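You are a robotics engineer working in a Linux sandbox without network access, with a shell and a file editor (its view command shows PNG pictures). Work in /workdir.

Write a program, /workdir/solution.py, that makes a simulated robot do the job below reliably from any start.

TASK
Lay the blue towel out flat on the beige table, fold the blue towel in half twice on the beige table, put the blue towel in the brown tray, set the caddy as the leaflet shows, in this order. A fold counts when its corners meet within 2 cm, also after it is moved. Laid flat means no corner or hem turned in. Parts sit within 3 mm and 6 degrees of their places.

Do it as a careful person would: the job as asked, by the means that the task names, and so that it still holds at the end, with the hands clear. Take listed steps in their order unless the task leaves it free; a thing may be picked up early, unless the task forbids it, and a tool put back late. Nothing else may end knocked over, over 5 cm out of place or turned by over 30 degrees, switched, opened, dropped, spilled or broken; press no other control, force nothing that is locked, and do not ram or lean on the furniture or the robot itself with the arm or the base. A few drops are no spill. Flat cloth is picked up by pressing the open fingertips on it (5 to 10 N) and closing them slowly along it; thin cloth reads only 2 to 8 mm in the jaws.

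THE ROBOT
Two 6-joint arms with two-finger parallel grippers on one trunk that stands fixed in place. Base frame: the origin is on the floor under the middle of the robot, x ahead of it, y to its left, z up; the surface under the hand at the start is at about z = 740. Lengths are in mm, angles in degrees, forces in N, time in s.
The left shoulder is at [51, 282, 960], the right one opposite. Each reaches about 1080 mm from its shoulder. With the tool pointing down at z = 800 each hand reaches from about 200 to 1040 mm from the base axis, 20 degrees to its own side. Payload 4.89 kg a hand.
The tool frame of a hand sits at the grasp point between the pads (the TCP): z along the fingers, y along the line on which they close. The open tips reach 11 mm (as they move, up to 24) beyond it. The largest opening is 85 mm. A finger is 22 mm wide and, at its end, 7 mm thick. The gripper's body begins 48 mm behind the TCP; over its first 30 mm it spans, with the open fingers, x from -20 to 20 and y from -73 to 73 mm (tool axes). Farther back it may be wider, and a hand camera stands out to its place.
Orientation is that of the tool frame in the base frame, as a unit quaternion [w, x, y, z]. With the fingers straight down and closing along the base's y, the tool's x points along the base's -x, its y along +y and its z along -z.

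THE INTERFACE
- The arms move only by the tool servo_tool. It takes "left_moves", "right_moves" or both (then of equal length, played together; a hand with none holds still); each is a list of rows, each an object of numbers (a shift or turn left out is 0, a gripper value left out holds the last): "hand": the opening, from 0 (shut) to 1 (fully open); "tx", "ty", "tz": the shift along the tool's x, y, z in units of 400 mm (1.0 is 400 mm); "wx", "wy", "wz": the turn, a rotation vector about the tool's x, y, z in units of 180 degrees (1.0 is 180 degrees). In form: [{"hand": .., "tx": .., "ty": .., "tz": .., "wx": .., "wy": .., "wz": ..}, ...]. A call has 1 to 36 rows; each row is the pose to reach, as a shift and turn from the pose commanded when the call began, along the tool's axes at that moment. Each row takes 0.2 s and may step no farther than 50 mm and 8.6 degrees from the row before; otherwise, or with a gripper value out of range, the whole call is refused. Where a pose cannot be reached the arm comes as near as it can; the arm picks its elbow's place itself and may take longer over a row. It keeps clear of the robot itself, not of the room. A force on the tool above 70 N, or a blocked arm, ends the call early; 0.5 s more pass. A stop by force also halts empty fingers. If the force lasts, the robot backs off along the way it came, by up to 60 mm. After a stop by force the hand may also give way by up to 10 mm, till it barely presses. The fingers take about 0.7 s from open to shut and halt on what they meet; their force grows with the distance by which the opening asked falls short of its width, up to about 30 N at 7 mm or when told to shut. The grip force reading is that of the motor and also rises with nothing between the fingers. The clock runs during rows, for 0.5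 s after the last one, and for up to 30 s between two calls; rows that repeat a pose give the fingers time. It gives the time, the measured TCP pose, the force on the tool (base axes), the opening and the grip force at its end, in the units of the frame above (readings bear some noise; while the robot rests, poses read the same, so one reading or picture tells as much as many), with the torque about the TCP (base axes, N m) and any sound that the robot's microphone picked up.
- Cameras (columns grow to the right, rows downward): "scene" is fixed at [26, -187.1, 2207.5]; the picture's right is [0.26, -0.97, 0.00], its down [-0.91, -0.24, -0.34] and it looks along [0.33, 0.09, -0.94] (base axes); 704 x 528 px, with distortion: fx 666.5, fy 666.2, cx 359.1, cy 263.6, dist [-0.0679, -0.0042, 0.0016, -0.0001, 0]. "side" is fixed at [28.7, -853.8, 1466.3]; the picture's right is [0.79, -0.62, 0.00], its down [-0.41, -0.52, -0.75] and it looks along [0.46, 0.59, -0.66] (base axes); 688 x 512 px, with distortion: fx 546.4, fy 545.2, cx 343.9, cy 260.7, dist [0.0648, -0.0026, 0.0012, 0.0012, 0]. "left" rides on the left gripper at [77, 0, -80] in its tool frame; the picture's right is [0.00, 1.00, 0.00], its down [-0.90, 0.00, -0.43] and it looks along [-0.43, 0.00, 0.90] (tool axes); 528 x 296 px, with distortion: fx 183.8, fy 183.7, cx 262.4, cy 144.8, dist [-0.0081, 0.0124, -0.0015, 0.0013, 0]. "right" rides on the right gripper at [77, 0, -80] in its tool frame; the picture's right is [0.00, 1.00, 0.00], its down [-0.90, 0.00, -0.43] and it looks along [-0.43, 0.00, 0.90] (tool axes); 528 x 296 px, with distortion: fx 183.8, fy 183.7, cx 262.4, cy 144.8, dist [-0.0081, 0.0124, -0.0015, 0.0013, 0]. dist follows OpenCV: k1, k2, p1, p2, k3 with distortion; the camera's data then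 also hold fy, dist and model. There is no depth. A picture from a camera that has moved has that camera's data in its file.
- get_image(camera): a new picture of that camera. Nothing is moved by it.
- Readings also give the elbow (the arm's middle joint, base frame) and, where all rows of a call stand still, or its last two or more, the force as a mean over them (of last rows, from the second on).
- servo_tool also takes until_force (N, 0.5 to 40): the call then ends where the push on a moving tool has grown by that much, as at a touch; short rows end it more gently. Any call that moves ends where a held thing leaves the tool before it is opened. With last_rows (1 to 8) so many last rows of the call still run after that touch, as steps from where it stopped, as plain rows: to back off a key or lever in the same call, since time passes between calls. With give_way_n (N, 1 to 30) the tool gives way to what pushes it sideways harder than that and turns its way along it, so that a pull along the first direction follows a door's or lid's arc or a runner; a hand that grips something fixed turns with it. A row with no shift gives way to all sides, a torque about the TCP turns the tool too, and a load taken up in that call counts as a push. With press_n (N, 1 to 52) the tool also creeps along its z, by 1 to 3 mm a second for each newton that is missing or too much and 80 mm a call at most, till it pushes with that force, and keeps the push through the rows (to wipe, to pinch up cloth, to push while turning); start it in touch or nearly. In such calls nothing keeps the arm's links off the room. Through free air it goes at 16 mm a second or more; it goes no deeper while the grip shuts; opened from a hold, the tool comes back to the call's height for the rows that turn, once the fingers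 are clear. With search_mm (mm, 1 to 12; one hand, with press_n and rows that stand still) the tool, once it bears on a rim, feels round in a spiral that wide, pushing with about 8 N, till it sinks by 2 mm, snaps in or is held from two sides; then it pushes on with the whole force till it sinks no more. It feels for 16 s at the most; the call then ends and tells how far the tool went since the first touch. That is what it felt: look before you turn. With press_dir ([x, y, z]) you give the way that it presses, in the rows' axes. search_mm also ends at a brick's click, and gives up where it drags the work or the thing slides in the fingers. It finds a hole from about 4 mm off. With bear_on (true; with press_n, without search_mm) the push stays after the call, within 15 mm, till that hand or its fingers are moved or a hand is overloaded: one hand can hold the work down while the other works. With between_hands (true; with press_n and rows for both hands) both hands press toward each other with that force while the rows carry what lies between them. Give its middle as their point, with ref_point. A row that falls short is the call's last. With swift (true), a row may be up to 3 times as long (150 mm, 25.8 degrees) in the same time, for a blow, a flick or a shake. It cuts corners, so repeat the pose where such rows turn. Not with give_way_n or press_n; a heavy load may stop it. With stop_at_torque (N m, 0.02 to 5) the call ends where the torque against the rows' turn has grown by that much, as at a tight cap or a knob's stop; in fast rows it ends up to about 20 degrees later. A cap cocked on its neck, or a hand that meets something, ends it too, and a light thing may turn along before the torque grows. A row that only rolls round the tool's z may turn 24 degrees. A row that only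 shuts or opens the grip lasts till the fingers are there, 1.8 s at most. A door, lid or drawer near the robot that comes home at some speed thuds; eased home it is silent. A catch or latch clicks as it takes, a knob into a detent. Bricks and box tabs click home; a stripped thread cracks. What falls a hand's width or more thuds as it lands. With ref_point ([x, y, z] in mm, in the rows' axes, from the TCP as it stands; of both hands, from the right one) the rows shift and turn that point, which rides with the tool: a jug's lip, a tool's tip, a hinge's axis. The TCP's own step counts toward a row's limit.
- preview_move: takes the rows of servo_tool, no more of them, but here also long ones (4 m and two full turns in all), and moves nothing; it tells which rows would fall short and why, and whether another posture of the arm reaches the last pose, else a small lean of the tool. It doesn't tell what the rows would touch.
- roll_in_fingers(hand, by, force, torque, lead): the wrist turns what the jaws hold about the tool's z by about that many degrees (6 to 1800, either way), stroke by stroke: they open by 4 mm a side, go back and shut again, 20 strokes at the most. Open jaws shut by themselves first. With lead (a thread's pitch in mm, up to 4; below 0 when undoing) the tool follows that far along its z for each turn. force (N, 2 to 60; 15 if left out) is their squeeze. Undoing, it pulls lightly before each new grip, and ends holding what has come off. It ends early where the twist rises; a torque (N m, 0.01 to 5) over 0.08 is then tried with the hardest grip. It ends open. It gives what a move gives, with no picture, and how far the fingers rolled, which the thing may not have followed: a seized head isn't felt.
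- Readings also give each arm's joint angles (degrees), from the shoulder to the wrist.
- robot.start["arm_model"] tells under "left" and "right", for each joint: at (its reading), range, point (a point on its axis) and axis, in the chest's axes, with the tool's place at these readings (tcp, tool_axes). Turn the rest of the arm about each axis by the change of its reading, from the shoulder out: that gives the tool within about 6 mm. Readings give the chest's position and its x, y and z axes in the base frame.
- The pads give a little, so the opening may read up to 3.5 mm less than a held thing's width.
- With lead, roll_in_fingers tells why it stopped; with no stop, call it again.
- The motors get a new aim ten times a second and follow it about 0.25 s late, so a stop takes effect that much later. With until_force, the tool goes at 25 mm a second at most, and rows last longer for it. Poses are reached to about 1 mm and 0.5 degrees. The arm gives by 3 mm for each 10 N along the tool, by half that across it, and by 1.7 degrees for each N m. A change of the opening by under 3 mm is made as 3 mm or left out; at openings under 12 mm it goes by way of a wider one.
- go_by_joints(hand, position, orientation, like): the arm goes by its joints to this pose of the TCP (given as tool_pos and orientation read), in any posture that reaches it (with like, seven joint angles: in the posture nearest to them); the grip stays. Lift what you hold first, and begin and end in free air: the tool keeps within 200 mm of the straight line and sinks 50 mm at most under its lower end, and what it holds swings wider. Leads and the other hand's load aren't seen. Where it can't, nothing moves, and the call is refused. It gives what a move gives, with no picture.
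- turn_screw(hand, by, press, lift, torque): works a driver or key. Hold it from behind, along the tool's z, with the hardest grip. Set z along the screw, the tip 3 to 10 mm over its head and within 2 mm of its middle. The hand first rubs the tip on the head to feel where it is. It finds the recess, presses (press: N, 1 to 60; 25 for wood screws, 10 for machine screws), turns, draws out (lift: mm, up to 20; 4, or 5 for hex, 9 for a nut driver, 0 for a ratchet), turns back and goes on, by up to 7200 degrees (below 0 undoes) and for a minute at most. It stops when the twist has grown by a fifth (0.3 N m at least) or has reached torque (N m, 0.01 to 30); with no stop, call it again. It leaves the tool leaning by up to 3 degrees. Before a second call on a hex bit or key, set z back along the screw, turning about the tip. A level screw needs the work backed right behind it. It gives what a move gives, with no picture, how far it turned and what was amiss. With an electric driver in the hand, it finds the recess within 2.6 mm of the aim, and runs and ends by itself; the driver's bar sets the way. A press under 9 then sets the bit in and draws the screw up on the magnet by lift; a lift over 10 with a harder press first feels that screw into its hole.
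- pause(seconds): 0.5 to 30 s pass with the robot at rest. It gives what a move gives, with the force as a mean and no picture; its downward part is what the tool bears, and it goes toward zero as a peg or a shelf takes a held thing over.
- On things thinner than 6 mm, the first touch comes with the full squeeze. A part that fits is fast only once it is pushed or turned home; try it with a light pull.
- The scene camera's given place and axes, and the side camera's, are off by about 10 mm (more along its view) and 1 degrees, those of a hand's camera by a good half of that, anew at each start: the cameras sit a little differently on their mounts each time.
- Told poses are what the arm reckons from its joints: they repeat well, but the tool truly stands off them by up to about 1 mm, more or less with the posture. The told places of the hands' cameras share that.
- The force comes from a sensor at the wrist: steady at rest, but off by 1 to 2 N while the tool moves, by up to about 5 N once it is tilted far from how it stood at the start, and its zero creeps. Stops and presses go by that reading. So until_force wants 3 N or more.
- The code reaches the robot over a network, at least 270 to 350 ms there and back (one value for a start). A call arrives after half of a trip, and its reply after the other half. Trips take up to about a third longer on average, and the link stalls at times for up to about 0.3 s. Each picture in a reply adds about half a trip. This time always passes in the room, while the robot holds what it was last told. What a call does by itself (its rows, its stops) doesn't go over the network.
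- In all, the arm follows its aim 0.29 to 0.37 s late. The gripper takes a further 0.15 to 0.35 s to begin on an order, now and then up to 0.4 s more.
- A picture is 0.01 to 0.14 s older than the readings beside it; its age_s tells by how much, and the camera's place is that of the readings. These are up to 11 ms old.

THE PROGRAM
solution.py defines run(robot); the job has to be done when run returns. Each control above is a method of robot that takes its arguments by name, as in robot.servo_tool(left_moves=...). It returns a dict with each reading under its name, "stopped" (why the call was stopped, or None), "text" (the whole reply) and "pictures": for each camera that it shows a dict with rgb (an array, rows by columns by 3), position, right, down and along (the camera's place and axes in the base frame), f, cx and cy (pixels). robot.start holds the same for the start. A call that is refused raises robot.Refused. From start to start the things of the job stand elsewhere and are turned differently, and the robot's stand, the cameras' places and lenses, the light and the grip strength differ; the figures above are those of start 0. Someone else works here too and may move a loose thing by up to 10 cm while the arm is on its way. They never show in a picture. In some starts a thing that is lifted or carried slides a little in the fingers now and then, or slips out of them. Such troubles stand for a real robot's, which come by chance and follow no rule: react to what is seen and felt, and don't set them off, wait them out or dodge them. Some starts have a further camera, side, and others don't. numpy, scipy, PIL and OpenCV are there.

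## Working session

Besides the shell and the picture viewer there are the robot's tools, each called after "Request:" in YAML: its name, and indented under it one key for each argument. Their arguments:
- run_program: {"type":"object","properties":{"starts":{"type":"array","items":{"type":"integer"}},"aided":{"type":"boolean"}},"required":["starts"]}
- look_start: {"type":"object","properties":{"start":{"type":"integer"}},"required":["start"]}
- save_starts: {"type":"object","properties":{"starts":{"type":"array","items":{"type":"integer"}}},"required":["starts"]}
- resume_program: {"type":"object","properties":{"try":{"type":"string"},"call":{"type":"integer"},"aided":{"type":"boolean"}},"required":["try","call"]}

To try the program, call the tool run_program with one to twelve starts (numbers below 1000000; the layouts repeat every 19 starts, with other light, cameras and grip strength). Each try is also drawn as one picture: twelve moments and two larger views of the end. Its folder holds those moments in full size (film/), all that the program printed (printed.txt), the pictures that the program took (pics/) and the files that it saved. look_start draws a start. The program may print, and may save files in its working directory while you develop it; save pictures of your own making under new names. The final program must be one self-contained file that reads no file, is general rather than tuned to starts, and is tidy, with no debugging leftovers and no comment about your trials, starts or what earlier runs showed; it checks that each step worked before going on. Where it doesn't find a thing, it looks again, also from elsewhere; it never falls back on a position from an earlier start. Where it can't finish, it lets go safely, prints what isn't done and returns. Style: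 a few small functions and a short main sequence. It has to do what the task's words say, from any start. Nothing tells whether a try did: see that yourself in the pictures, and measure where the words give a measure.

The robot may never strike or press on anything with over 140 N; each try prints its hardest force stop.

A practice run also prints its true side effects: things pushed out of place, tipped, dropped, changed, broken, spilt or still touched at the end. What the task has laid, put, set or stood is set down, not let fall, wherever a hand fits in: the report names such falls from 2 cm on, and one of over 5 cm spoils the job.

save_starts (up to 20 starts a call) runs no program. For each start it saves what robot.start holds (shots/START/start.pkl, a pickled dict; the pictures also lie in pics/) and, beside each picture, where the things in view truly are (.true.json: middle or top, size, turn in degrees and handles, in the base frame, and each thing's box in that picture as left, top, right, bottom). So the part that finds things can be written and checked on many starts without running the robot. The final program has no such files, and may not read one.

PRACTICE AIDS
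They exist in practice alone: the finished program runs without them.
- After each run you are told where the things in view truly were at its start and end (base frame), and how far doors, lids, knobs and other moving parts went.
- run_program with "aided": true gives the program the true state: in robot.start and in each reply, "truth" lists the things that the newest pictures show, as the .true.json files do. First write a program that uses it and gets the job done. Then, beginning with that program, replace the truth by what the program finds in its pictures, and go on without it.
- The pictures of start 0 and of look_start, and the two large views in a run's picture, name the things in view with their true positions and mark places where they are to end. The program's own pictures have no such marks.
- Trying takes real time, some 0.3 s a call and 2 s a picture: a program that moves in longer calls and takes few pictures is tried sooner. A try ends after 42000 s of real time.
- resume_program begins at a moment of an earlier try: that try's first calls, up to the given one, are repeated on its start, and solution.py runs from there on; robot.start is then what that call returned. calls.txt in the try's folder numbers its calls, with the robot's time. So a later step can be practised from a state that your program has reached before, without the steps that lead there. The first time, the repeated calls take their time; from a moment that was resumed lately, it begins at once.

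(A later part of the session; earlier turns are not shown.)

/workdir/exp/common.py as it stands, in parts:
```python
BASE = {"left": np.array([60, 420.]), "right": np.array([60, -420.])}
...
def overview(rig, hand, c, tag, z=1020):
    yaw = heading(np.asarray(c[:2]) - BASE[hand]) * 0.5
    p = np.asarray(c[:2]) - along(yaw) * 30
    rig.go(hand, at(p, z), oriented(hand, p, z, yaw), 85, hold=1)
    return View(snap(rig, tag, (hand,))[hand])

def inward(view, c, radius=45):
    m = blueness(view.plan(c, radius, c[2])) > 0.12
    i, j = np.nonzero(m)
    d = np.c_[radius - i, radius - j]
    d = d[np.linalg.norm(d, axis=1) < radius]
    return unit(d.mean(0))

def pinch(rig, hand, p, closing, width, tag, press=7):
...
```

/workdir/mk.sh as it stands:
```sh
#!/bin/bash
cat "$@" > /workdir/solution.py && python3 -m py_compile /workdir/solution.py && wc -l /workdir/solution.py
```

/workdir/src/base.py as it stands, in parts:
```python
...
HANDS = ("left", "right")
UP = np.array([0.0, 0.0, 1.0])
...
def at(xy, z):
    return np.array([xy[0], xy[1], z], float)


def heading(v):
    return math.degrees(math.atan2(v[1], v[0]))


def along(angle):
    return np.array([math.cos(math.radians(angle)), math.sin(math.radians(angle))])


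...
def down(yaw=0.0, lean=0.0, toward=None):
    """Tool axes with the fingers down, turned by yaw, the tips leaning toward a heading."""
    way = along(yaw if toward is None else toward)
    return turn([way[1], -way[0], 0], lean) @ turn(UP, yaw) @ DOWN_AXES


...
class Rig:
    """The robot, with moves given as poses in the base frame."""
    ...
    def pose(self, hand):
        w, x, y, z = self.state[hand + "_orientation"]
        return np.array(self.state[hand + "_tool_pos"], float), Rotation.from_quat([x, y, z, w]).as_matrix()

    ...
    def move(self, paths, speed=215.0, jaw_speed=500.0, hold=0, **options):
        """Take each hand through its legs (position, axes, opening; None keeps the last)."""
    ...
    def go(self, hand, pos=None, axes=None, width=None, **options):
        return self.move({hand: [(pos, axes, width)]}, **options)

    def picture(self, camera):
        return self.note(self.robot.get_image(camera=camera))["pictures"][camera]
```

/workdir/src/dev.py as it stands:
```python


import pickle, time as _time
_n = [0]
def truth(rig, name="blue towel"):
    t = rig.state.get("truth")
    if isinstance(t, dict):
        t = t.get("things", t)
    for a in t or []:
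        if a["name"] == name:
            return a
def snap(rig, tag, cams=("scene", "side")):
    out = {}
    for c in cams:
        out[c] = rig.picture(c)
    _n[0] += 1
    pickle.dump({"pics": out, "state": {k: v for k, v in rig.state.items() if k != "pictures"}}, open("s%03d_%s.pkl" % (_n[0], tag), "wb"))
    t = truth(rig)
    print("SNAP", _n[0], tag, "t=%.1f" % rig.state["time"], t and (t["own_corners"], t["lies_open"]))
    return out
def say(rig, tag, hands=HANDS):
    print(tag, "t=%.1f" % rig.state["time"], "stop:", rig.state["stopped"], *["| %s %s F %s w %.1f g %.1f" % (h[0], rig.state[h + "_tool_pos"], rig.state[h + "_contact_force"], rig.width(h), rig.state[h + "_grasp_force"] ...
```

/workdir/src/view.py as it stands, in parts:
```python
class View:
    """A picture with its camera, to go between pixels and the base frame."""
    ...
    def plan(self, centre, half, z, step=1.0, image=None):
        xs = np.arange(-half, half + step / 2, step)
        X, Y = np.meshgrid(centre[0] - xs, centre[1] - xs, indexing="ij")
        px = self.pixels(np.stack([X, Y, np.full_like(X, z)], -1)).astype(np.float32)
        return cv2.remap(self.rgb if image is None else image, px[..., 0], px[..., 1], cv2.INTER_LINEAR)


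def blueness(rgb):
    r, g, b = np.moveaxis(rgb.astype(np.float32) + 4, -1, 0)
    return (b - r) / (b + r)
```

```bash
cd /workdir
cat >> exp/common.py <<'EOF'

SIDE = {"left": 1, "right": -1}
OTHER = {"left": "right", "right": "left"}

def high_axes(hand, p, lean=70):
    toward = heading(np.asarray(p[:2]) - BASE[hand])
    return down(toward - 90 * SIDE[hand], lean, toward)

def corners(rig):
    rig.picture("scene")
    return np.array(truth(rig)["own_corners"])

def take_tip(rig, taker, P):
    way = heading(P - BASE[taker])
    R = down(way, 55)
    c = corners(rig); tip = c[np.argmin(c[:, 2])]
    rig.go(taker, at(P - along(way) * 130, max(tip[2], 880) + 20), R, 85, hold=2)
    snap(rig, "tipA", (taker,))
    rig.go(taker, at(P - along(way) * 130, max(tip[2], 880) + 100), hold=1)
    snap(rig, "tipB", (taker,))
    c = corners(rig); tip = c[np.argmin(c[:, 2])]
    g = tip + UP * 20 - R[:, 2] * 8
    rig.go(taker, g - at(along(way), 0) * 70, hold=1)
    snap(rig, "tipC", (taker,))
    rig.go(taker, g, speed=120)
    snap(rig, "tipD", (taker,))
    rig.go(taker, None, None, 0, jaw_speed=100, hold=2)
    say(rig, "took")
    snap(rig, "tipE", (taker,))

def bridge(P, half, z, x=None):
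    return {h: (np.array([P[0] if x is None else x, P[1] + SIDE[h] * half, z]), down(-90 * SIDE[h])) for h in HANDS}

def both(rig, *poses, **kw):
    return rig.move({h: [p[h] for p in poses] for h in HANDS}, **kw)
EOF
cat > exp/e4.py <<'EOF'


def run(robot):
    t0 = _time.time()
    rig = Rig(robot)
    T = np.array(truth(rig, "beige table")["top"][:2])
    P = np.array([np.clip(600, T[0] - 270, T[0] - 80), np.clip(0, T[1] - 170, T[1] + 100)])
    hand = "right" if T[1] < 0 else "left"
    other = OTHER[hand]
    rig.go(other, at(BASE[other] * (1, 1.1) + (380, 0), 1050), down(0))
    view = overview(rig, hand, truth(rig)["centre"], "top")
    c = np.array(truth(rig)["own_corners"][2])
    d = inward(view, c)
    yaw = pinch(rig, hand, c[:2] + d * 25, heading(d) + 90, 60, "v1")
    p = rig.pose(hand)[0]
    rig.move({hand: [(at(p, 900),), (at(P, 1100), high_axes(hand, P, 20)), (at(P, 1400), high_axes(hand, P))]})
    say(rig, "high")
    take_tip(rig, other, P)
    both(rig, bridge(P, 200, 1100))
    snap(rig, "slack")
    Z = np.array([T[0] - 300, T[1] - 20])
    both(rig, bridge(Z, 220, 1080))
    both(rig, bridge(Z, 280, 1080), until_force=4)
    say(rig, "taut")
    snap(rig, "taut", ("scene", "side", "left"))
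    half = np.linalg.norm(rig.pose("left")[0] - rig.pose("right")[0]) / 2 - 3
    both(rig, bridge(Z, half, 1000, T[0] - 20), bridge(Z, half, 930, T[0] - 60), bridge(Z, half, 800, T[0] - 280), speed=150)
    say(rig, "laid")
    snap(rig, "laid")
    rig.go("right", None, None, 50, hold=2)
    rig.go("right", at(rig.pose("right")[0], 950))
    overview(rig, "right", T + (-180, -120), "top")
    print(_time.time() - t0)
EOF
./mk.sh src/base.py src/view.py src/dev.py exp/common.py exp/e4.py
cat > lg.sh <<'EOF'
#!/bin/bash
# lg.sh RUNGLOB REGEX
for d in /workdir/runs/$1; do echo "== ${d##*/}"; grep -E "$2" $d/log.txt | sed -E 's/stop: stopped in row[^|]*/S /; s/stop: None//; s/\.0([],])/\1/g' | cut -c1-${3:-170}; done
EOF
chmod +x lg.sh
```

```text
307 /workdir/solution.py
```

Request:
run_program:
  starts: [1,2,3,4]
  aided: true

```text
start 1: the program crashed; ended at 7 s after 5 calls; force stops 0; side effects: none; picture: runs/006_start1/film.png
truly, at the start (base frame, mm): blue towel middle [851.0, -32.0, 761.0], its own corners [[789.0, -24.0, 743.0], [881.0, -112.0, 743.0], [951.0, 96.0, 743.0], [730.0, -13.0, 760.0]], 27% lying open; beige table top [928.0, -50.0, 740.0], turned -90.0 degrees; brown tray top [768.0, -430.0, 745.0], turned -90.0 degrees; tooth mug middle [769.0, 162.0, 784.0], turned -75.0 degrees; bud jar middle [770.0, 352.0, 775.0], turned -1.0 degrees; jar lid middle [672.0, 353.0, 754.0], turned 171.0 degrees; guest soap dish middle [666.0, 241.0, 751.0], turned 75.0 degrees; pink guest soap middle [779.0, 494.0, 752.0], turned -74.0 degrees; basin caddy middle [888.0, 315.0, 749.0], turned -90.0 degrees
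truly, at the end (base frame, mm): blue towel middle [851.0, -32.0, 761.0], its own corners [[789.0, -24.0, 743.0], [881.0, -112.0, 743.0], [951.0, 96.0, 743.0], [730.0, -13.0, 760.0]], 27% lying open; beige table top [928.0, -50.0, 740.0], turned -90.0 degrees; brown tray top [768.0, -430.0, 745.0], turned -90.0 degrees; tooth mug middle [769.0, 162.0, 784.0], turned -75.0 degrees; bud jar middle [770.0, 352.0, 775.0], turned -1.0 degrees; jar lid middle [672.0, 353.0, 754.0], turned 171.0 degrees; guest soap dish middle [666.0, 241.0, 751.0], turned 75.0 degrees; pink guest soap middle [779.0, 494.0, 752.0], turned -74.0 degrees; leaflet middle [1077.0, 217.0, 873.0], turned -89.0 degrees; basin caddy middle [888.0, 315.0, 749.0], turned -90.0 degrees
Traceback (most recent call last):
  File "solution.py", line 288, in run
    yaw = pinch(rig, hand, c[:2] + d * 25, heading(d) + 90, 60, "v1")
  File "solution.py", line 233, in pinch
    rig.go(hand, at(p, 750), speed=50, until_force=4)
    ~~~~~~^^^^^^^^^^^^^^^^^^^^^^^^^^^^^^^^^^^^^^^^^^^
  File "solution.py", line 127, in go
    return self.move({hand: [(pos, axes, width)]}, **options)
           ~~~~~~~~~^^^^^^^^^^^^^^^^^^^^^^^^^^^^^^^^^^^^^^^^^
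  File "solution.py", line 117, in move
    reply = self.note(self.robot.servo_tool(**{h + "_moves": self.rows(h, s) for h, s in part.items()}, **options))
                      ~~~~~~~~~~~~~~~~~~~~~^^^^^^^^^^^^^^^^^^^^^^^^^^^^^^^^^^^^^^^^^^^^^^^^^^^^^^^^^^^^^^^^^^^^^^^
Refused: row 1 steps farther than a row can; nothing moved

start 2: the program ran to its end; ended at 81 s after 36 calls; force stops 0; side effects: gt towel is still touched; picture: runs/006_start2/film.png
truly, at the start (base frame, mm): blue towel middle [470.0, -170.0, 760.0], its own corners [[411.0, -188.0, 743.0], [537.0, -235.0, 744.0], [552.0, -14.0, 744.0], [353.0, -191.0, 755.0]], 30% lying open; beige table top [628.0, -200.0, 740.0], turned -90.0 degrees; brown tray top [468.0, -580.0, 745.0], turned -90.0 degrees; tooth mug middle [517.0, 373.0, 784.0], turned -138.0 degrees; bud jar middle [463.0, 97.0, 775.0], turned 116.0 degrees; jar lid middle [332.0, 220.0, 754.0], turned 31.0 degrees; guest soap dish middle [326.0, 21.0, 751.0], turned -2.0 degrees; pink guest soap middle [435.0, 204.0, 752.0], turned -176.0 degrees; basin caddy middle [588.0, 165.0, 749.0], turned -90.0 degrees; towel tray middle [468.0, -580.0, 757.0], turned -90.0 degrees; leaflet middle [832.0, -107.0, 873.0], turned -89.0 degrees
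truly, at the end (base frame, mm): blue towel middle [358.0, -176.0, 754.0], its own corners [[347.0, 57.0, 780.0], [496.0, -101.0, 744.0], [340.0, -424.0, 753.0], [470.0, -302.0, 743.0]], 45% lying open; beige table top [628.0, -200.0, 740.0], turned -90.0 degrees; brown tray top [468.0, -580.0, 745.0], turned -90.0 degrees; tooth mug middle [517.0, 373.0, 784.0], turned -138.0 degrees; bud jar middle [463.0, 97.0, 775.0], turned 116.0 degrees; jar lid middle [332.0, 220.0, 754.0], turned 31.0 degrees; guest soap dish middle [326.0, 21.0, 751.0], turned -2.0 degrees; pink guest soap middle [435.0, 204.0, 752.0], turned -176.0 degrees; basin caddy middle [588.0, 165.0, 749.0], turned -90.0 degrees; towel tray middle [468.0, -580.0, 757.0], turned -90.0 degrees

start 3: the program ran to its end; ended at 63 s after 36 calls; force stops 0; side effects: gt towel is still touched; picture: runs/006_start3/film.png
truly, at the start (base frame, mm): blue towel middle [665.0, -229.0, 761.0], its own corners [[612.0, -257.0, 743.0], [730.0, -254.0, 743.0], [680.0, -64.0, 744.0], [565.0, -289.0, 768.0]], 28% lying open; beige table top [778.0, -200.0, 740.0], turned -90.0 degrees; brown tray top [618.0, -580.0, 745.0], turned -90.0 degrees; tooth mug middle [625.0, 18.0, 784.0], turned -13.0 degrees; bud jar middle [624.0, 214.0, 775.0], turned 88.0 degrees; jar lid middle [434.0, 284.0, 754.0], turned 33.0 degrees; guest soap dish middle [522.0, 97.0, 751.0], turned 150.0 degrees; pink guest soap middle [563.0, 371.0, 752.0], turned 179.0 degrees; basin caddy middle [738.0, 165.0, 749.0], turned -90.0 degrees; towel tray middle [618.0, -580.0, 757.0], turned -90.0 degrees
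truly, at the end (base frame, mm): blue towel middle [487.0, -217.0, 751.0], its own corners [[495.0, 32.0, 775.0], [673.0, -129.0, 754.0], [420.0, -470.0, 764.0], [430.0, -237.0, 743.0]], 60% lying open; beige table top [778.0, -200.0, 740.0], turned -90.0 degrees; brown tray top [616.0, -582.0, 745.0], turned -89.0 degrees; tooth mug middle [586.0, -14.0, 768.0], turned -85.0 degrees; bud jar middle [624.0, 214.0, 775.0], turned 88.0 degrees; jar lid middle [434.0, 284.0, 754.0], turned 33.0 degrees; guest soap dish middle [522.0, 97.0, 751.0], turned 150.0 degrees; pink guest soap middle [563.0, 371.0, 752.0], turned 179.0 degrees; basin caddy middle [738.0, 165.0, 749.0], turned -90.0 degrees; towel tray middle [616.0, -582.0, 757.0], turned -89.0 degrees

start 4: the program crashed; ended at 54 s after 22 calls; force stops 0; side effects: gt towel is still touched; picture: runs/006_start4/film.png
truly, at the start (base frame, mm): blue towel middle [581.0, 264.0, 761.0], its own corners [[536.0, 234.0, 743.0], [657.0, 224.0, 743.0], [618.0, 438.0, 744.0], [477.0, 231.0, 759.0]], 30% lying open; beige table top [678.0, 300.0, 740.0], turned -90.0 degrees; brown tray top [518.0, -80.0, 745.0], turned -90.0 degrees; tooth mug middle [533.0, 773.0, 784.0], turned 172.0 degrees; bud jar middle [510.0, 664.0, 775.0], turned -164.0 degrees; jar lid middle [407.0, 509.0, 754.0], turned -88.0 degrees; guest soap dish middle [388.0, 605.0, 751.0], turned -89.0 degrees; pink guest soap middle [431.0, 784.0, 752.0], turned 49.0 degrees; towel tray middle [518.0, -80.0, 757.0], turned -90.0 degrees
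truly, at the end (base frame, mm): blue towel middle [609.0, 256.0, 820.0], its own corners [[548.0, 248.0, 742.0], [657.0, 223.0, 743.0], [590.0, 248.0, 1019.0], [569.0, 283.0, 789.0]], 15% lying open; beige table top [678.0, 300.0, 740.0], turned -90.0 degrees; brown tray top [525.0, -75.0, 745.0], turned -91.0 degrees; tooth mug middle [533.0, 773.0, 784.0], turned 172.0 degrees; bud jar middle [510.0, 664.0, 775.0], turned -164.0 degrees; jar lid middle [407.0, 509.0, 754.0], turned -88.0 degrees; guest soap dish middle [388.0, 605.0, 751.0], turned -89.0 degrees; pink guest soap middle [431.0, 784.0, 752.0], turned 49.0 degrees; towel tray middle [525.0, -75.0, 757.0], turned -91.0 degrees; leaflet middle [847.0, 518.0, 873.0], turned -89.0 degrees
Traceback (most recent call last):
  File "solution.py", line 293, in run
    both(rig, bridge(P, 200, 1100))
    ~~~~^^^^^^^^^^^^^^^^^^^^^^^^^^^
  File "solution.py", line 274, in both
    return rig.move({h: [p[h] for p in poses] for h in HANDS}, **kw)
           ~~~~~~~~^^^^^^^^^^^^^^^^^^^^^^^^^^^^^^^^^^^^^^^^^^^^^^^^^
  File "solution.py", line 117, in move
    reply = self.note(self.robot.servo_tool(**{h + "_moves": self.rows(h, s) for h, s in part.items()}, **options))
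                      ~~~~~~~~~~~~~~~~~~~~~^^^^^^^^^^^^^^^^^^^^^^^^^^^^^^^^^^^^^^^^^^^^^^^^^^^^^^^^^^^^^^^^^^^^^^^
Refused: row 1 steps farther than a row can; nothing moved
```

```bash
cd /workdir; ./lg.sh '006*' '^(took|taut|laid)|SNAP.*(taut|laid|tipD)'; python3 show.py '006*' left,right,side tipA,tipD,taut,top 6 320
```

```text
== 006_start1
== 006_start2
SNAP 7 tipD t=39.9 ([[625, -90, 899], [602, -55, 988], [536, -94, 1398], [565, -80, 1159]], 0.1)
took t=53.6  | l [623.7, -83.2, 923.2] F [-1.1, -0.3, -1.9] w 3.7 g 32.2 | r [546.1, -103, 1398.1] F [0.1, -0.7, -1.6] w 6.9 g 4.3
taut t=64.2 S | l [328.7, 45, 1081] F [0.1, -3.4, -0.6] w 3.7 g 33.0 | r [329.2, -484.3, 1080.6] F [0.1, 3.2, -0.5] w 6.9 g 4.3
SNAP 10 taut t=64.2 ([[329, 59, 1061], [313, -118, 895], [329, -494, 1088], [310, -323, 896]], 0.19)
laid t=71.4  | l [347.8, 42.7, 799.1] F [0.3, -2.7, -0.7] w 3.7 g 32.5 | r [349.3, -482.1, 805.6] F [5.1, 2.4, 14] w 7.1 g 6.1
SNAP 11 laid t=71.4 ([[347, 57, 780], [486, -138, 744], [350, -495, 811], [486, -330, 743]], 0.37)
== 006_start3
SNAP 7 tipD t=33.1 ([[612, -164, 915], [612, -35, 1015], [595, -71, 1391], [597, -89, 1168]], 0.1)
took t=37.2  | l [608.4, -161.6, 939.3] F [-0.7, 0.4, -3.3] w 2.8 g 40.8 | r [599.1, -103, 1398.3] F [-0.4, -1.1, -2.1] w 4.4 g 40.7
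taut t=46.7 S | l [478.1, 22.1, 1080.3] F [0.2, -3.9, -0.3] w 2.8 g 41.0 | r [478.1, -461.3, 1080.7] F [0.8, 4.3, 0.3] w 4.4 g 40.8
SNAP 10 taut t=46.7 ([[478, 35, 1056], [486, -156, 882], [475, -431, 1068], [440, -273, 1038]], 0.19)
laid t=53.7  | l [496.2, 18.4, 799.5] F [-0.3, -2.8, -0.1] w 2.8 g 40.7 | r [499, -458.4, 805.1] F [4.1, 5.8, 12.6] w 4.4 g 40.8
SNAP 11 laid t=53.7 ([[496, 32, 776], [664, -157, 755], [496, -428, 792], [442, -279, 759]], 0.41)
== 006_start4
SNAP 7 tipD t=43.9 ([[537, 242, 743], [665, 221, 743], [590, 248, 1019], [566, 252, 785]], 0.18)
took t=52.7  | l [605.4, 246.8, 1016.9] F [1, -0.6, -0.4] w 6.8 g 4.6 | r [531.5, 228.3, 768.8] F [-0.4, -2.3, 6] w 12.8 g 25.3
```

View /workdir/v/a.png

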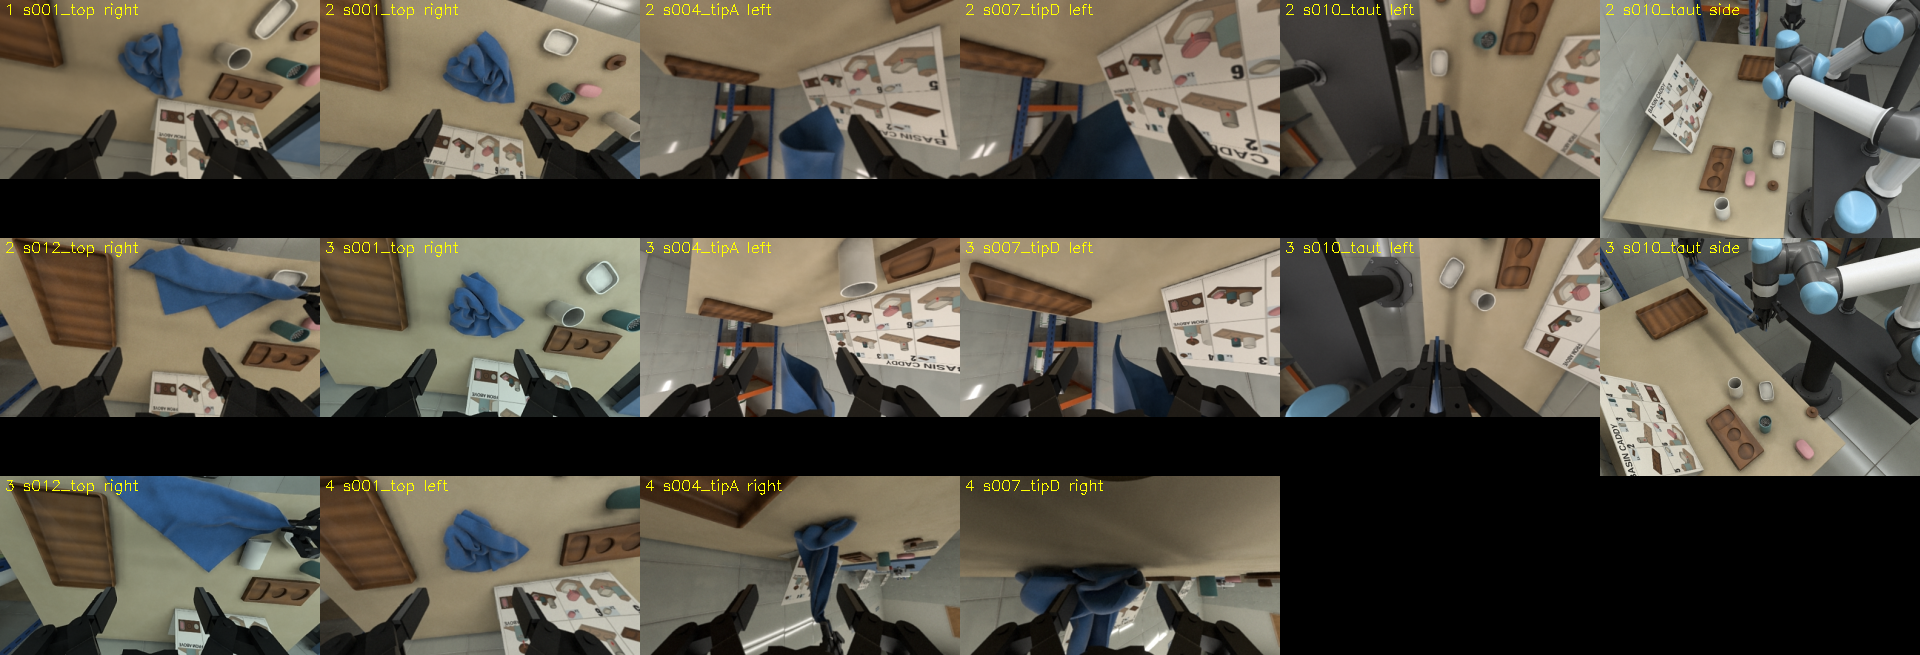

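```bash
cd /workdir; grep -E "^(high|shut|touch)" runs/006_start4/log.txt runs/006_start2/log.txt | cut -c1-420; cat runs/006_start4/calls.txt | head -16 | tr '\n' ';'; python3 - <<'EOF'
import pickle,glob
d=pickle.load(open(glob.glob('/workdir/runs/006_start4/s004*')[0],'rb'))
print(d['state']['text'])
EOF
```

```text
runs/006_start4/log.txt:touch t=15.2 stop: stopped in row 4 (left hand): the force on the tool changed by as much as was asked; the commanded pose now lies on the row's line, as far along as the tool got | l [616.8, 413.2, 762.0] F [-1.0, 0.7, 3.8] w 60.5 g 0.5
runs/006_start4/log.txt:shut t=25.7 stop: None | l [616.8, 413.2, 767.4] F [1.3, 1.5, 7.3] w 7.3 g 6.0
runs/006_start4/log.txt:high t=30.7 stop: None | l [605.3, 246.6, 1017.0] F [0.6, -0.8, 0.1] w 6.8 g 3.9 | r [439.5, -461.9, 1049.5] F [-0.8, -0.6, 0.5] w 85.1 g 0.0
runs/006_start2/log.txt:touch t=11.2 stop: stopped in row 4 (right hand): the force on the tool changed by as much as was asked; the commanded pose now lies on the row's line, as far along as the tool got | r [541.4, -36.9, 762.2] F [-0.1, -0.1, 2.1] w 60.0 g 0.3
runs/006_start2/log.txt:shut t=22.2 stop: None | r [542.2, -36.9, 767.0] F [1.2, -1.6, 6.8] w 7.1 g 4.7
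runs/006_start2/log.txt:high t=27.9 stop: None | l [439.7, 461.5, 1050.1] F [0.0, -0.3, 0.2] w 85.1 g 0.1 | r [545.9, -103.1, 1398.5] F [-0.1, -0.5, -1.3] w 6.9 g 3.3
1 3.5 s servo_tool;2 8.4 s servo_tool;3 8.8 s get_image;4 12.9 s servo_tool;5 15.2 s servo_tool;6 15.6 s get_image;7 25.7 s servo_tool;8 26.1 s get_image;9 30.7 s servo_tool;10 31.1 s get_image;11 35.3 s servo_tool;12 35.7 s get_image;13 37.5 s servo_tool;14 37.8 s get_image;15 38.4 s get_image;16 41.8 s servo_tool;taken
```

```bash
cd /workdir
cat > src/base.py <<'EOF'
import math
from collections import namedtuple

import cv2
import numpy as np
from scipy import ndimage, optimize
from scipy.spatial.transform import Rotation

HANDS = ("left", "right")
SIDE = {"left": 1, "right": -1}
OTHER = {"left": "right", "right": "left"}
ARM_BASE = {"left": np.array([60.0, 420.0]), "right": np.array([60.0, -420.0])}
UP = np.array([0.0, 0.0, 1.0])
TABLE_Z = 740.0
OPEN = 85.0


class Trouble(Exception):
    """A step that could not be done."""


# ---------------------------------------------------------------- geometry

def size(v):
    return float(np.linalg.norm(v))


def unit(v):
    return np.asarray(v, float) / max(size(v), 1e-9)


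def at(xy, z):
    return np.array([xy[0], xy[1], z], float)


def heading(v):
    return math.degrees(math.atan2(v[1], v[0]))


def along(angle):
    return np.array([math.cos(math.radians(angle)), math.sin(math.radians(angle))])


def across(v):
    return np.array([-v[1], v[0]])


def wrap(angle, period=360.0):
    return (angle + period / 2) % period - period / 2


def rotation(degrees):
    return Rotation.from_rotvec(np.radians(degrees)).as_matrix()


def tool_axes(yaw, lean):
    """Fingers down, turned by yaw, then swung so that the tips lean along the level vector lean (degrees)."""
    return rotation([lean[1], -lean[0], 0]) @ rotation(UP * yaw) @ np.diag([-1.0, 1.0, -1.0])


def tip_reach(width):
    """How far the fingertips stand beyond the TCP at this opening."""
    return 24.0 - 57.15 + math.sqrt(57.15 ** 2 - (width / 2 - 5.5) ** 2)


def bearing(hand, point):
    return heading(np.asarray(point[:2]) - ARM_BASE[hand])


def distance(hand, point):
    return size(np.asarray(point[:2]) - ARM_BASE[hand])


def lean_to_reach(hand, point):
    """The least outward lean with which the arm reaches this point."""
    for lean in range(0, 76, 3):
        cos, sin = along(lean)
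        out = math.sqrt(max((distance(hand, point) - 242 * sin) ** 2 - 127 ** 2, 0)) - 100 * cos
        if math.hypot(out, point[2] + 242 * cos - 100 * sin - 960) < 795:
            break
    return along(bearing(hand, point)) * lean


# ---------------------------------------------------------------- motion

Pose = namedtuple("Pose", "pos yaw lean width", defaults=(None,) * 4)


class Rig:
    """The robot, moved by poses in the base frame. A pose's fields left as None keep their value."""

    def __init__(self, robot):
        self.robot = robot
        self.state = dict(robot.start)
        self.aim = {h: Pose(yaw=0.0, width=OPEN) for h in HANDS}
        self.aim = {h: self.commanded(h) for h in HANDS}

    def position(self, hand):
        return np.array(self.state[hand + "_tool_pos"], float)

    def axes(self, hand):
        return Rotation.from_quat(np.roll(self.state[hand + "_orientation"], -1)).as_matrix()

    def width(self, hand):
        return self.state[hand + "_gripper_width"]

    def force(self, hand):
        return np.array(self.state[hand + "_contact_force"], float)

    def commanded(self, hand):
        """The pose that the motors aim at: the measured one, less what the arm gives under load."""
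        axes, last = self.axes(hand), self.aim[hand]
        push = axes.T @ self.force(hand)
        give = axes @ (push * (0.15, 0.15, 0.3)) * (size(push) > 3)
        lean = unit(axes[:2, 2]) * math.degrees(math.atan2(size(axes[:2, 2]), -axes[2, 2]))
        yaw = heading(rotation([-lean[1], lean[0], 0]) @ -axes[:, 0])
        return Pose(self.position(hand) - give, last.yaw + wrap(yaw - last.yaw), lean, last.width)

    def legs(self, hand, poses):
        chain = [self.aim[hand]]
        for pose in poses:
            chain.append(Pose(*(old if new is None else np.array(new, float) for old, new in zip(chain[-1], pose))))
        return list(zip(chain, chain[1:]))

    def rows(self, hand, steps):
        origin, axes = self.commanded(hand).pos, self.axes(hand)
        rows = []
        for step in steps:
            shift = axes.T @ (step.pos - origin) / 400
            spin = Rotation.from_matrix(axes.T @ tool_axes(step.yaw, step.lean)).as_rotvec() / math.pi
            values = [*shift, *spin, np.clip(step.width / OPEN, 0, 1)]
            rows.append(dict(zip(("tx", "ty", "tz", "wx", "wy", "wz", "hand"), map(float, values))))
        return rows

    def move(self, paths, speed=210.0, jaw_speed=500.0, hold=0, **options):
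        """Take the hands through their lists of poses together. Returns why they fell short, or None."""
        legs = {h: self.legs(h, poses) for h, poses in paths.items()}
        counts = [max(row_count(a, b, speed, jaw_speed) for a, b in group) for group in zip(*legs.values())]
        steps = {h: [Pose(*(x + (y - x) * k / n for x, y in zip(a, b))) for (a, b), n in zip(legs[h], counts) for k in range(1, n + 1)]
                 for h in legs}
        for first in range(0, sum(counts) + hold, 36):
            part = {h: (s + s[-1:] * hold)[first:first + 36] for h, s in steps.items()}
            self.state.update(self.robot.servo_tool(**{h + "_moves": self.rows(h, s) for h, s in part.items()}, **options))
            why = self.settle({h: s[-1] for h, s in part.items()}, "press_n" in options)
            if why:
                return why
        return None

    def settle(self, goals, pressed):
        """Note where the hands stand after a call, and tell why if that is not at their goals."""
        why = self.state["stopped"]
        for hand, goal in goals.items():
            self.aim[hand] = goal
            true = self.commanded(hand)
            short = size(true.pos - goal.pos) > 7 or size([true.yaw - goal.yaw, *(true.lean - goal.lean)]) > 3
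            if short or pressed or self.state["stopped"]:
                self.aim[hand] = true._replace(yaw=wrap(true.yaw))
            if short and not pressed:
                why = why or f"the {hand} arm fell short"
        return why

    def go(self, hand, pos=None, yaw=None, lean=None, width=None, **options):
        return self.move({hand: [Pose(pos, yaw, lean, width)]}, **options)

    def picture(self, camera):
        self.state.update(self.robot.get_image(camera=camera))
        return self.state["pictures"][camera]


def row_count(a, b, speed, jaw_speed):
    swing = size([b.yaw - a.yaw, size(b.lean - a.lean)])
    return max(1, math.ceil(max(size(b.pos - a.pos) / speed, swing / 36, abs(b.width - a.width) / jaw_speed) / 0.2 - 1e-6))
EOF
cat > exp/common.py <<'EOF'


import sys
sys.stdout = open("log.txt", "w", buffering=1)
_settle = Rig.settle
def _s(self, goals, pressed):
    why = _settle(self, goals, pressed)
    if why and "force on the tool changed" not in why:
        print("WHY t=%.1f" % self.state["time"], why, "||", self.state["text"].split("\n")[-1][:300], {h: (g.pos.round(), round(float(g.yaw)), g.lean.round(), self.state[h + "_joint angles"]) for h, g in goals.items()})
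    return why
Rig.settle = _s
ZERO = np.zeros(2)
def stance(hand, p, yaw, width=None):
    return Pose(p, yaw, lean_to_reach(hand, p), width)

def overview(rig, hand, c, tag, z=1040, yaw=0):
    p = at(np.asarray(c[:2]) - along(yaw) * 10, z)
    rig.move({hand: [stance(hand, p, yaw, 85)]}, hold=1)
    return View(snap(rig, tag, (hand,))[hand])

def inward(view, c, radius=45):
    m = blueness(view.plan(c, radius, c[2])) > 0.12
    i, j = np.nonzero(m)
    d = np.c_[radius - i, radius - j]
    d = d[np.linalg.norm(d, axis=1) < radius]
    return unit(d.mean(0))

def pinch(rig, hand, p, yaw, width, tag, press=7, lean=ZERO):
    z = TABLE_Z + tip_reach(width)
    rig.move({hand: [Pose(at(p, 860), yaw, lean, width), Pose(at(p, z + 22))]})
    rig.go(hand, at(p, z - 10), speed=50, until_force=4)
    say(rig, "touch", [hand])
    snap(rig, tag + "touch", (hand,))
    rig.go(hand, width=0, jaw_speed=30, press_n=press, hold=2)
    say(rig, "shut", [hand])
    snap(rig, tag + "shut", (hand,))

def high(hand, P, z, lean=70):
    b = bearing(hand, P)
    return Pose(at(P, z), b - 90 * SIDE[hand], along(b) * lean)

def corners(rig):
    rig.picture("scene")
    return np.array(truth(rig)["own_corners"])

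def take_tip(rig, taker, P):
    way = bearing(taker, P)
    holder = OTHER[taker]
    rig.go(taker, at(P - along(way) * 130, 980), way, along(way) * 55, 85, hold=1)
    snap(rig, "tipA", (taker,))
    c = corners(rig); tip = c[np.argmin(c[:, 2])]
    drop = tip[2] - 870
    for k in (0.5, 1):
        rig.go(holder, at(P, 1420 - drop * k), hold=1)
        snap(rig, "tipB", (taker,))
    c = corners(rig); tip = c[np.argmin(c[:, 2])]
    g = tip + UP * 18 - rig.axes(taker)[:, 2] * 8
    rig.move({taker: [Pose(g - at(along(way), 0) * 70), Pose(g)]}, speed=150)
    snap(rig, "tipD", (taker,))
    rig.go(taker, width=0, jaw_speed=100, hold=2)
    say(rig, "took")
    snap(rig, "tipE", (taker,))

def bridge(c, half, z, lean=ZERO):
    return {h: Pose(np.array([c[0], c[1] + SIDE[h] * half, z]), -90 * SIDE[h], lean) for h in HANDS}

def both(rig, *poses, **kw):
    return rig.move({h: [p[h] for p in poses] for h in HANDS}, **kw)

def stretch(rig, c, half, z):
    both(rig, bridge(c, half, z))
    both(rig, bridge(c, half + 70, z), until_force=3)
    say(rig, "taut")
    return size(rig.position("left") - rig.position("right")) / 2
EOF
cat > exp/e5.py <<'EOF'


def run(robot):
    t0 = _time.time()
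    rig = Rig(robot)
    T = np.array(truth(rig, "beige table")["top"][:2])
    P = np.array([np.clip(600, T[0] - 270, T[0] - 80), np.clip(0, T[1] - 150, T[1] + 80)])
    hand = "right" if T[1] < 0 else "left"
    other = OTHER[hand]
    rig.go(other, at(ARM_BASE[other] + (380, 0), 1050))
    c = np.array(truth(rig)["centre"])
    rig.go(hand, at(c, 900))
    pinch(rig, hand, c, 0, 50, "heap")
    rig.move({hand: [Pose(at(c, 900)), high(hand, P, 1100, 20), high(hand, P, 1420)]})
    take_tip(rig, other, P)
    # swap
    b = along(bearing(hand, P))
    rig.move({other: [high(other, P + (0, SIDE[other] * 90), 1150, 30), high(other, P, 1420)],
              hand: [Pose(at(P + (0, SIDE[hand] * 110), 1250), bearing(hand, P), b * 40), Pose(at(P + (0, SIDE[hand] * 110), 1220))]})
    rig.go(hand, width=85, hold=2)
    rig.go(hand, at(P - b * 130 + (0, SIDE[hand] * 60), 1180))
    snap(rig, "swapped")
    take_tip(rig, hand, P)
    Z = T + (-200, -10)
    both(rig, bridge(P, 180, 1100))
    half = stretch(rig, Z, 215, 1080) - 8
    snap(rig, "taut")
    both(rig, bridge(T + (-20, 0), half, 1000), bridge(T + (-60, 0), half, 920), bridge(T + (-290, 0), half, 815), speed=150)
    snap(rig, "laid")
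    rig.go("right", rig.aim["right"].pos + (-10, 25, -25))
    rig.go("right", width=50, hold=2)
    rig.go("right", at(rig.position("right"), 950))
    view = overview(rig, "right", T + (-180, -130), "top", 1000)
    c = corners(rig)
    k = int(np.argmin(np.linalg.norm(c - rig.position("left"), axis=1)))
    D = min((c[(k + 1) % 4], c[(k + 3) % 4]), key=lambda q: q[1])
    d = inward(view, D)
    yaw = wrap(heading(d) + 90, 180)
    pinch(rig, "right", D[:2] + d * 16, yaw, 50, "D")
    rig.go("right", rig.aim["right"].pos + UP * 60)
    Z = T + (-200, -25)
    both(rig, bridge(Z, 170, 1080))
    half = stretch(rig, Z, 180, 1080) - 6
    snap(rig, "long")
    both(rig, bridge(T + (0, -25), half, 1030), bridge(T + (-30, -25), half, 960), bridge(T + (-180, -25), half, 820), bridge(T + (-310, -25), half, 775), speed=150)
    snap(rig, "laid")
    both(rig, {h: Pose(width=40) for h in HANDS}, jaw_speed=100, hold=2)
    both(rig, {h: Pose(rig.aim[h].pos + (-15, 0, 100)) for h in HANDS})
    rig.go("left", at(T + (-250, 400), 1050), 0)
    overview(rig, "right", T + (-190, -25), "top")
    print(_time.time() - t0)
EOF
./mk.sh src/base.py src/view.py src/dev.py exp/common.py exp/e5.py
```

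```text
361 /workdir/solution.py
```

Request:
run_program:
  starts: [2,4,8,12]
  aided: true

```text
start 2: the program ran to its end; ended at 162 s after 70 calls; force stops 0; side effects: none; picture: runs/007_start2/film.png
truly, at the start (base frame, mm): blue towel middle [470.0, -170.0, 760.0], its own corners [[411.0, -188.0, 743.0], [537.0, -235.0, 744.0], [552.0, -14.0, 744.0], [353.0, -191.0, 755.0]], 30% lying open; beige table top [628.0, -200.0, 740.0], turned -90.0 degrees; brown tray top [468.0, -580.0, 745.0], turned -90.0 degrees; tooth mug middle [517.0, 373.0, 784.0], turned -138.0 degrees; bud jar middle [463.0, 97.0, 775.0], turned 116.0 degrees; jar lid middle [332.0, 220.0, 754.0], turned 31.0 degrees; guest soap dish middle [326.0, 21.0, 751.0], turned -2.0 degrees; pink guest soap middle [435.0, 204.0, 752.0], turned -176.0 degrees; basin caddy middle [588.0, 165.0, 749.0], turned -90.0 degrees; towel tray middle [468.0, -580.0, 757.0], turned -90.0 degrees; leaflet middle [832.0, -107.0, 873.0], turned -89.0 degrees
truly, at the end (base frame, mm): blue towel middle [435.0, -231.0, 743.0], its own corners [[573.0, -459.0, 743.0], [302.0, -446.0, 758.0], [300.0, -17.0, 773.0], [559.0, -2.0, 748.0]], 98% lying open; beige table top [628.0, -200.0, 740.0], turned -90.0 degrees; brown tray top [468.0, -580.0, 745.0], turned -90.0 degrees; tooth mug middle [517.0, 373.0, 784.0], turned -138.0 degrees; bud jar middle [463.0, 97.0, 775.0], turned 116.0 degrees; jar lid middle [332.0, 220.0, 754.0], turned 31.0 degrees; guest soap dish middle [289.0, 25.0, 751.0], turned -3.0 degrees; pink guest soap middle [435.0, 204.0, 752.0], turned -176.0 degrees; basin caddy middle [588.0, 165.0, 749.0], turned -90.0 degrees

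start 4: the program ran to its end; ended at 145 s after 70 calls; force stops 0; side effects: none; picture: runs/007_start4/film.png
truly, at the start (base frame, mm): blue towel middle [581.0, 264.0, 761.0], its own corners [[536.0, 234.0, 743.0], [657.0, 224.0, 743.0], [618.0, 438.0, 744.0], [477.0, 231.0, 759.0]], 30% lying open; beige table top [678.0, 300.0, 740.0], turned -90.0 degrees; brown tray top [518.0, -80.0, 745.0], turned -90.0 degrees; tooth mug middle [533.0, 773.0, 784.0], turned 172.0 degrees; bud jar middle [510.0, 664.0, 775.0], turned -164.0 degrees; jar lid middle [407.0, 509.0, 754.0], turned -88.0 degrees; guest soap dish middle [388.0, 605.0, 751.0], turned -89.0 degrees; pink guest soap middle [431.0, 784.0, 752.0], turned 49.0 degrees; towel tray middle [518.0, -80.0, 757.0], turned -90.0 degrees
truly, at the end (base frame, mm): blue towel middle [428.0, 240.0, 752.0], its own corners [[362.0, 64.0, 776.0], [612.0, 80.0, 743.0], [496.0, 255.0, 762.0], [365.0, 486.0, 745.0]], 46% lying open; beige table top [678.0, 300.0, 740.0], turned -90.0 degrees; brown tray top [518.0, -80.0, 745.0], turned -90.0 degrees; tooth mug middle [533.0, 773.0, 784.0], turned 172.0 degrees; bud jar middle [510.0, 664.0, 775.0], turned -164.0 degrees; jar lid middle [407.0, 509.0, 754.0], turned -88.0 degrees; guest soap dish middle [388.0, 605.0, 751.0], turned -89.0 degrees; pink guest soap middle [431.0, 784.0, 752.0], turned 49.0 degrees; basin caddy middle [638.0, 665.0, 749.0], turned -90.0 degrees

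start 8: the program ran to its end; ended at 134 s after 70 calls; force stops 1, the hardest at 88 N; side effects: none; picture: runs/007_start8/film.png
truly, at the start (base frame, mm): blue towel middle [515.0, -273.0, 764.0], its own corners [[449.0, -251.0, 743.0], [538.0, -364.0, 748.0], [625.0, -196.0, 743.0], [408.0, -203.0, 743.0]], 24% lying open; beige table top [578.0, -300.0, 740.0], turned -90.0 degrees; brown tray top [418.0, -680.0, 745.0], turned -90.0 degrees; tooth mug middle [427.0, 100.0, 784.0], turned -172.0 degrees; bud jar middle [343.0, 38.0, 775.0], turned -153.0 degrees; jar lid middle [306.0, 190.0, 754.0], turned 161.0 degrees; guest soap dish middle [472.0, 269.0, 751.0], turned -172.0 degrees; pink guest soap middle [395.0, -56.0, 752.0], turned 84.0 degrees; basin caddy middle [538.0, 65.0, 749.0], turned -90.0 degrees; leaflet middle [724.0, -150.0, 873.0], turned -86.0 degrees; towel tray middle [418.0, -680.0, 757.0], turned -90.0 degrees
truly, at the end (base frame, mm): blue towel middle [382.0, -580.0, 768.0], its own corners [[273.0, -591.0, 791.0], [357.0, -539.0, 773.0], [501.0, -466.0, 743.0], [269.0, -569.0, 780.0]], 27% lying open; beige table top [578.0, -300.0, 740.0], turned -90.0 degrees; brown tray top [418.0, -680.0, 745.0], turned -90.0 degrees; tooth mug middle [427.0, 100.0, 784.0], turned -172.0 degrees; bud jar middle [343.0, 38.0, 775.0], turned -153.0 degrees; jar lid middle [306.0, 190.0, 754.0], turned 161.0 degrees; guest soap dish middle [472.0, 269.0, 751.0], turned -172.0 degrees; pink guest soap middle [395.0, -56.0, 752.0], turned 84.0 degrees; basin caddy middle [538.0, 65.0, 749.0], turned -90.0 degrees; leaflet middle [724.0, -150.0, 873.0], turned -86.0 degrees

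start 12: the program ran to its end; ended at 139 s after 70 calls; force stops 0; side effects: none; picture: runs/007_start12/film.png
truly, at the start (base frame, mm): blue towel middle [754.0, -186.0, 763.0], its own corners [[695.0, -188.0, 743.0], [800.0, -259.0, 744.0], [835.0, -60.0, 743.0], [643.0, -213.0, 759.0]], 27% lying open; beige table top [928.0, -150.0, 740.0], turned -90.0 degrees; brown tray top [768.0, -530.0, 745.0], turned -90.0 degrees; tooth mug middle [731.0, 210.0, 784.0], turned -166.0 degrees; bud jar middle [666.0, 361.0, 775.0], turned -157.0 degrees; jar lid middle [757.0, 322.0, 754.0], turned -36.0 degrees; guest soap dish middle [625.0, 260.0, 751.0], turned -112.0 degrees; pink guest soap middle [728.0, 39.0, 752.0], turned 32.0 degrees
truly, at the end (base frame, mm): blue towel middle [798.0, -366.0, 770.0], its own corners [[807.0, -316.0, 743.0], [864.0, -455.0, 761.0], [769.0, -154.0, 743.0], [830.0, -404.0, 743.0]], 26% lying open; beige table top [928.0, -150.0, 740.0], turned -90.0 degrees; brown tray top [768.0, -530.0, 745.0], turned -90.0 degrees; tooth mug middle [731.0, 210.0, 784.0], turned -166.0 degrees; bud jar middle [666.0, 361.0, 775.0], turned -157.0 degrees; jar lid middle [757.0, 322.0, 754.0], turned -36.0 degrees; guest soap dish middle [625.0, 260.0, 751.0], turned -112.0 degrees; pink guest soap middle [728.0, 39.0, 752.0], turned 32.0 degrees; basin caddy middle [888.0, 215.0, 749.0], turned -90.0 degrees
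```

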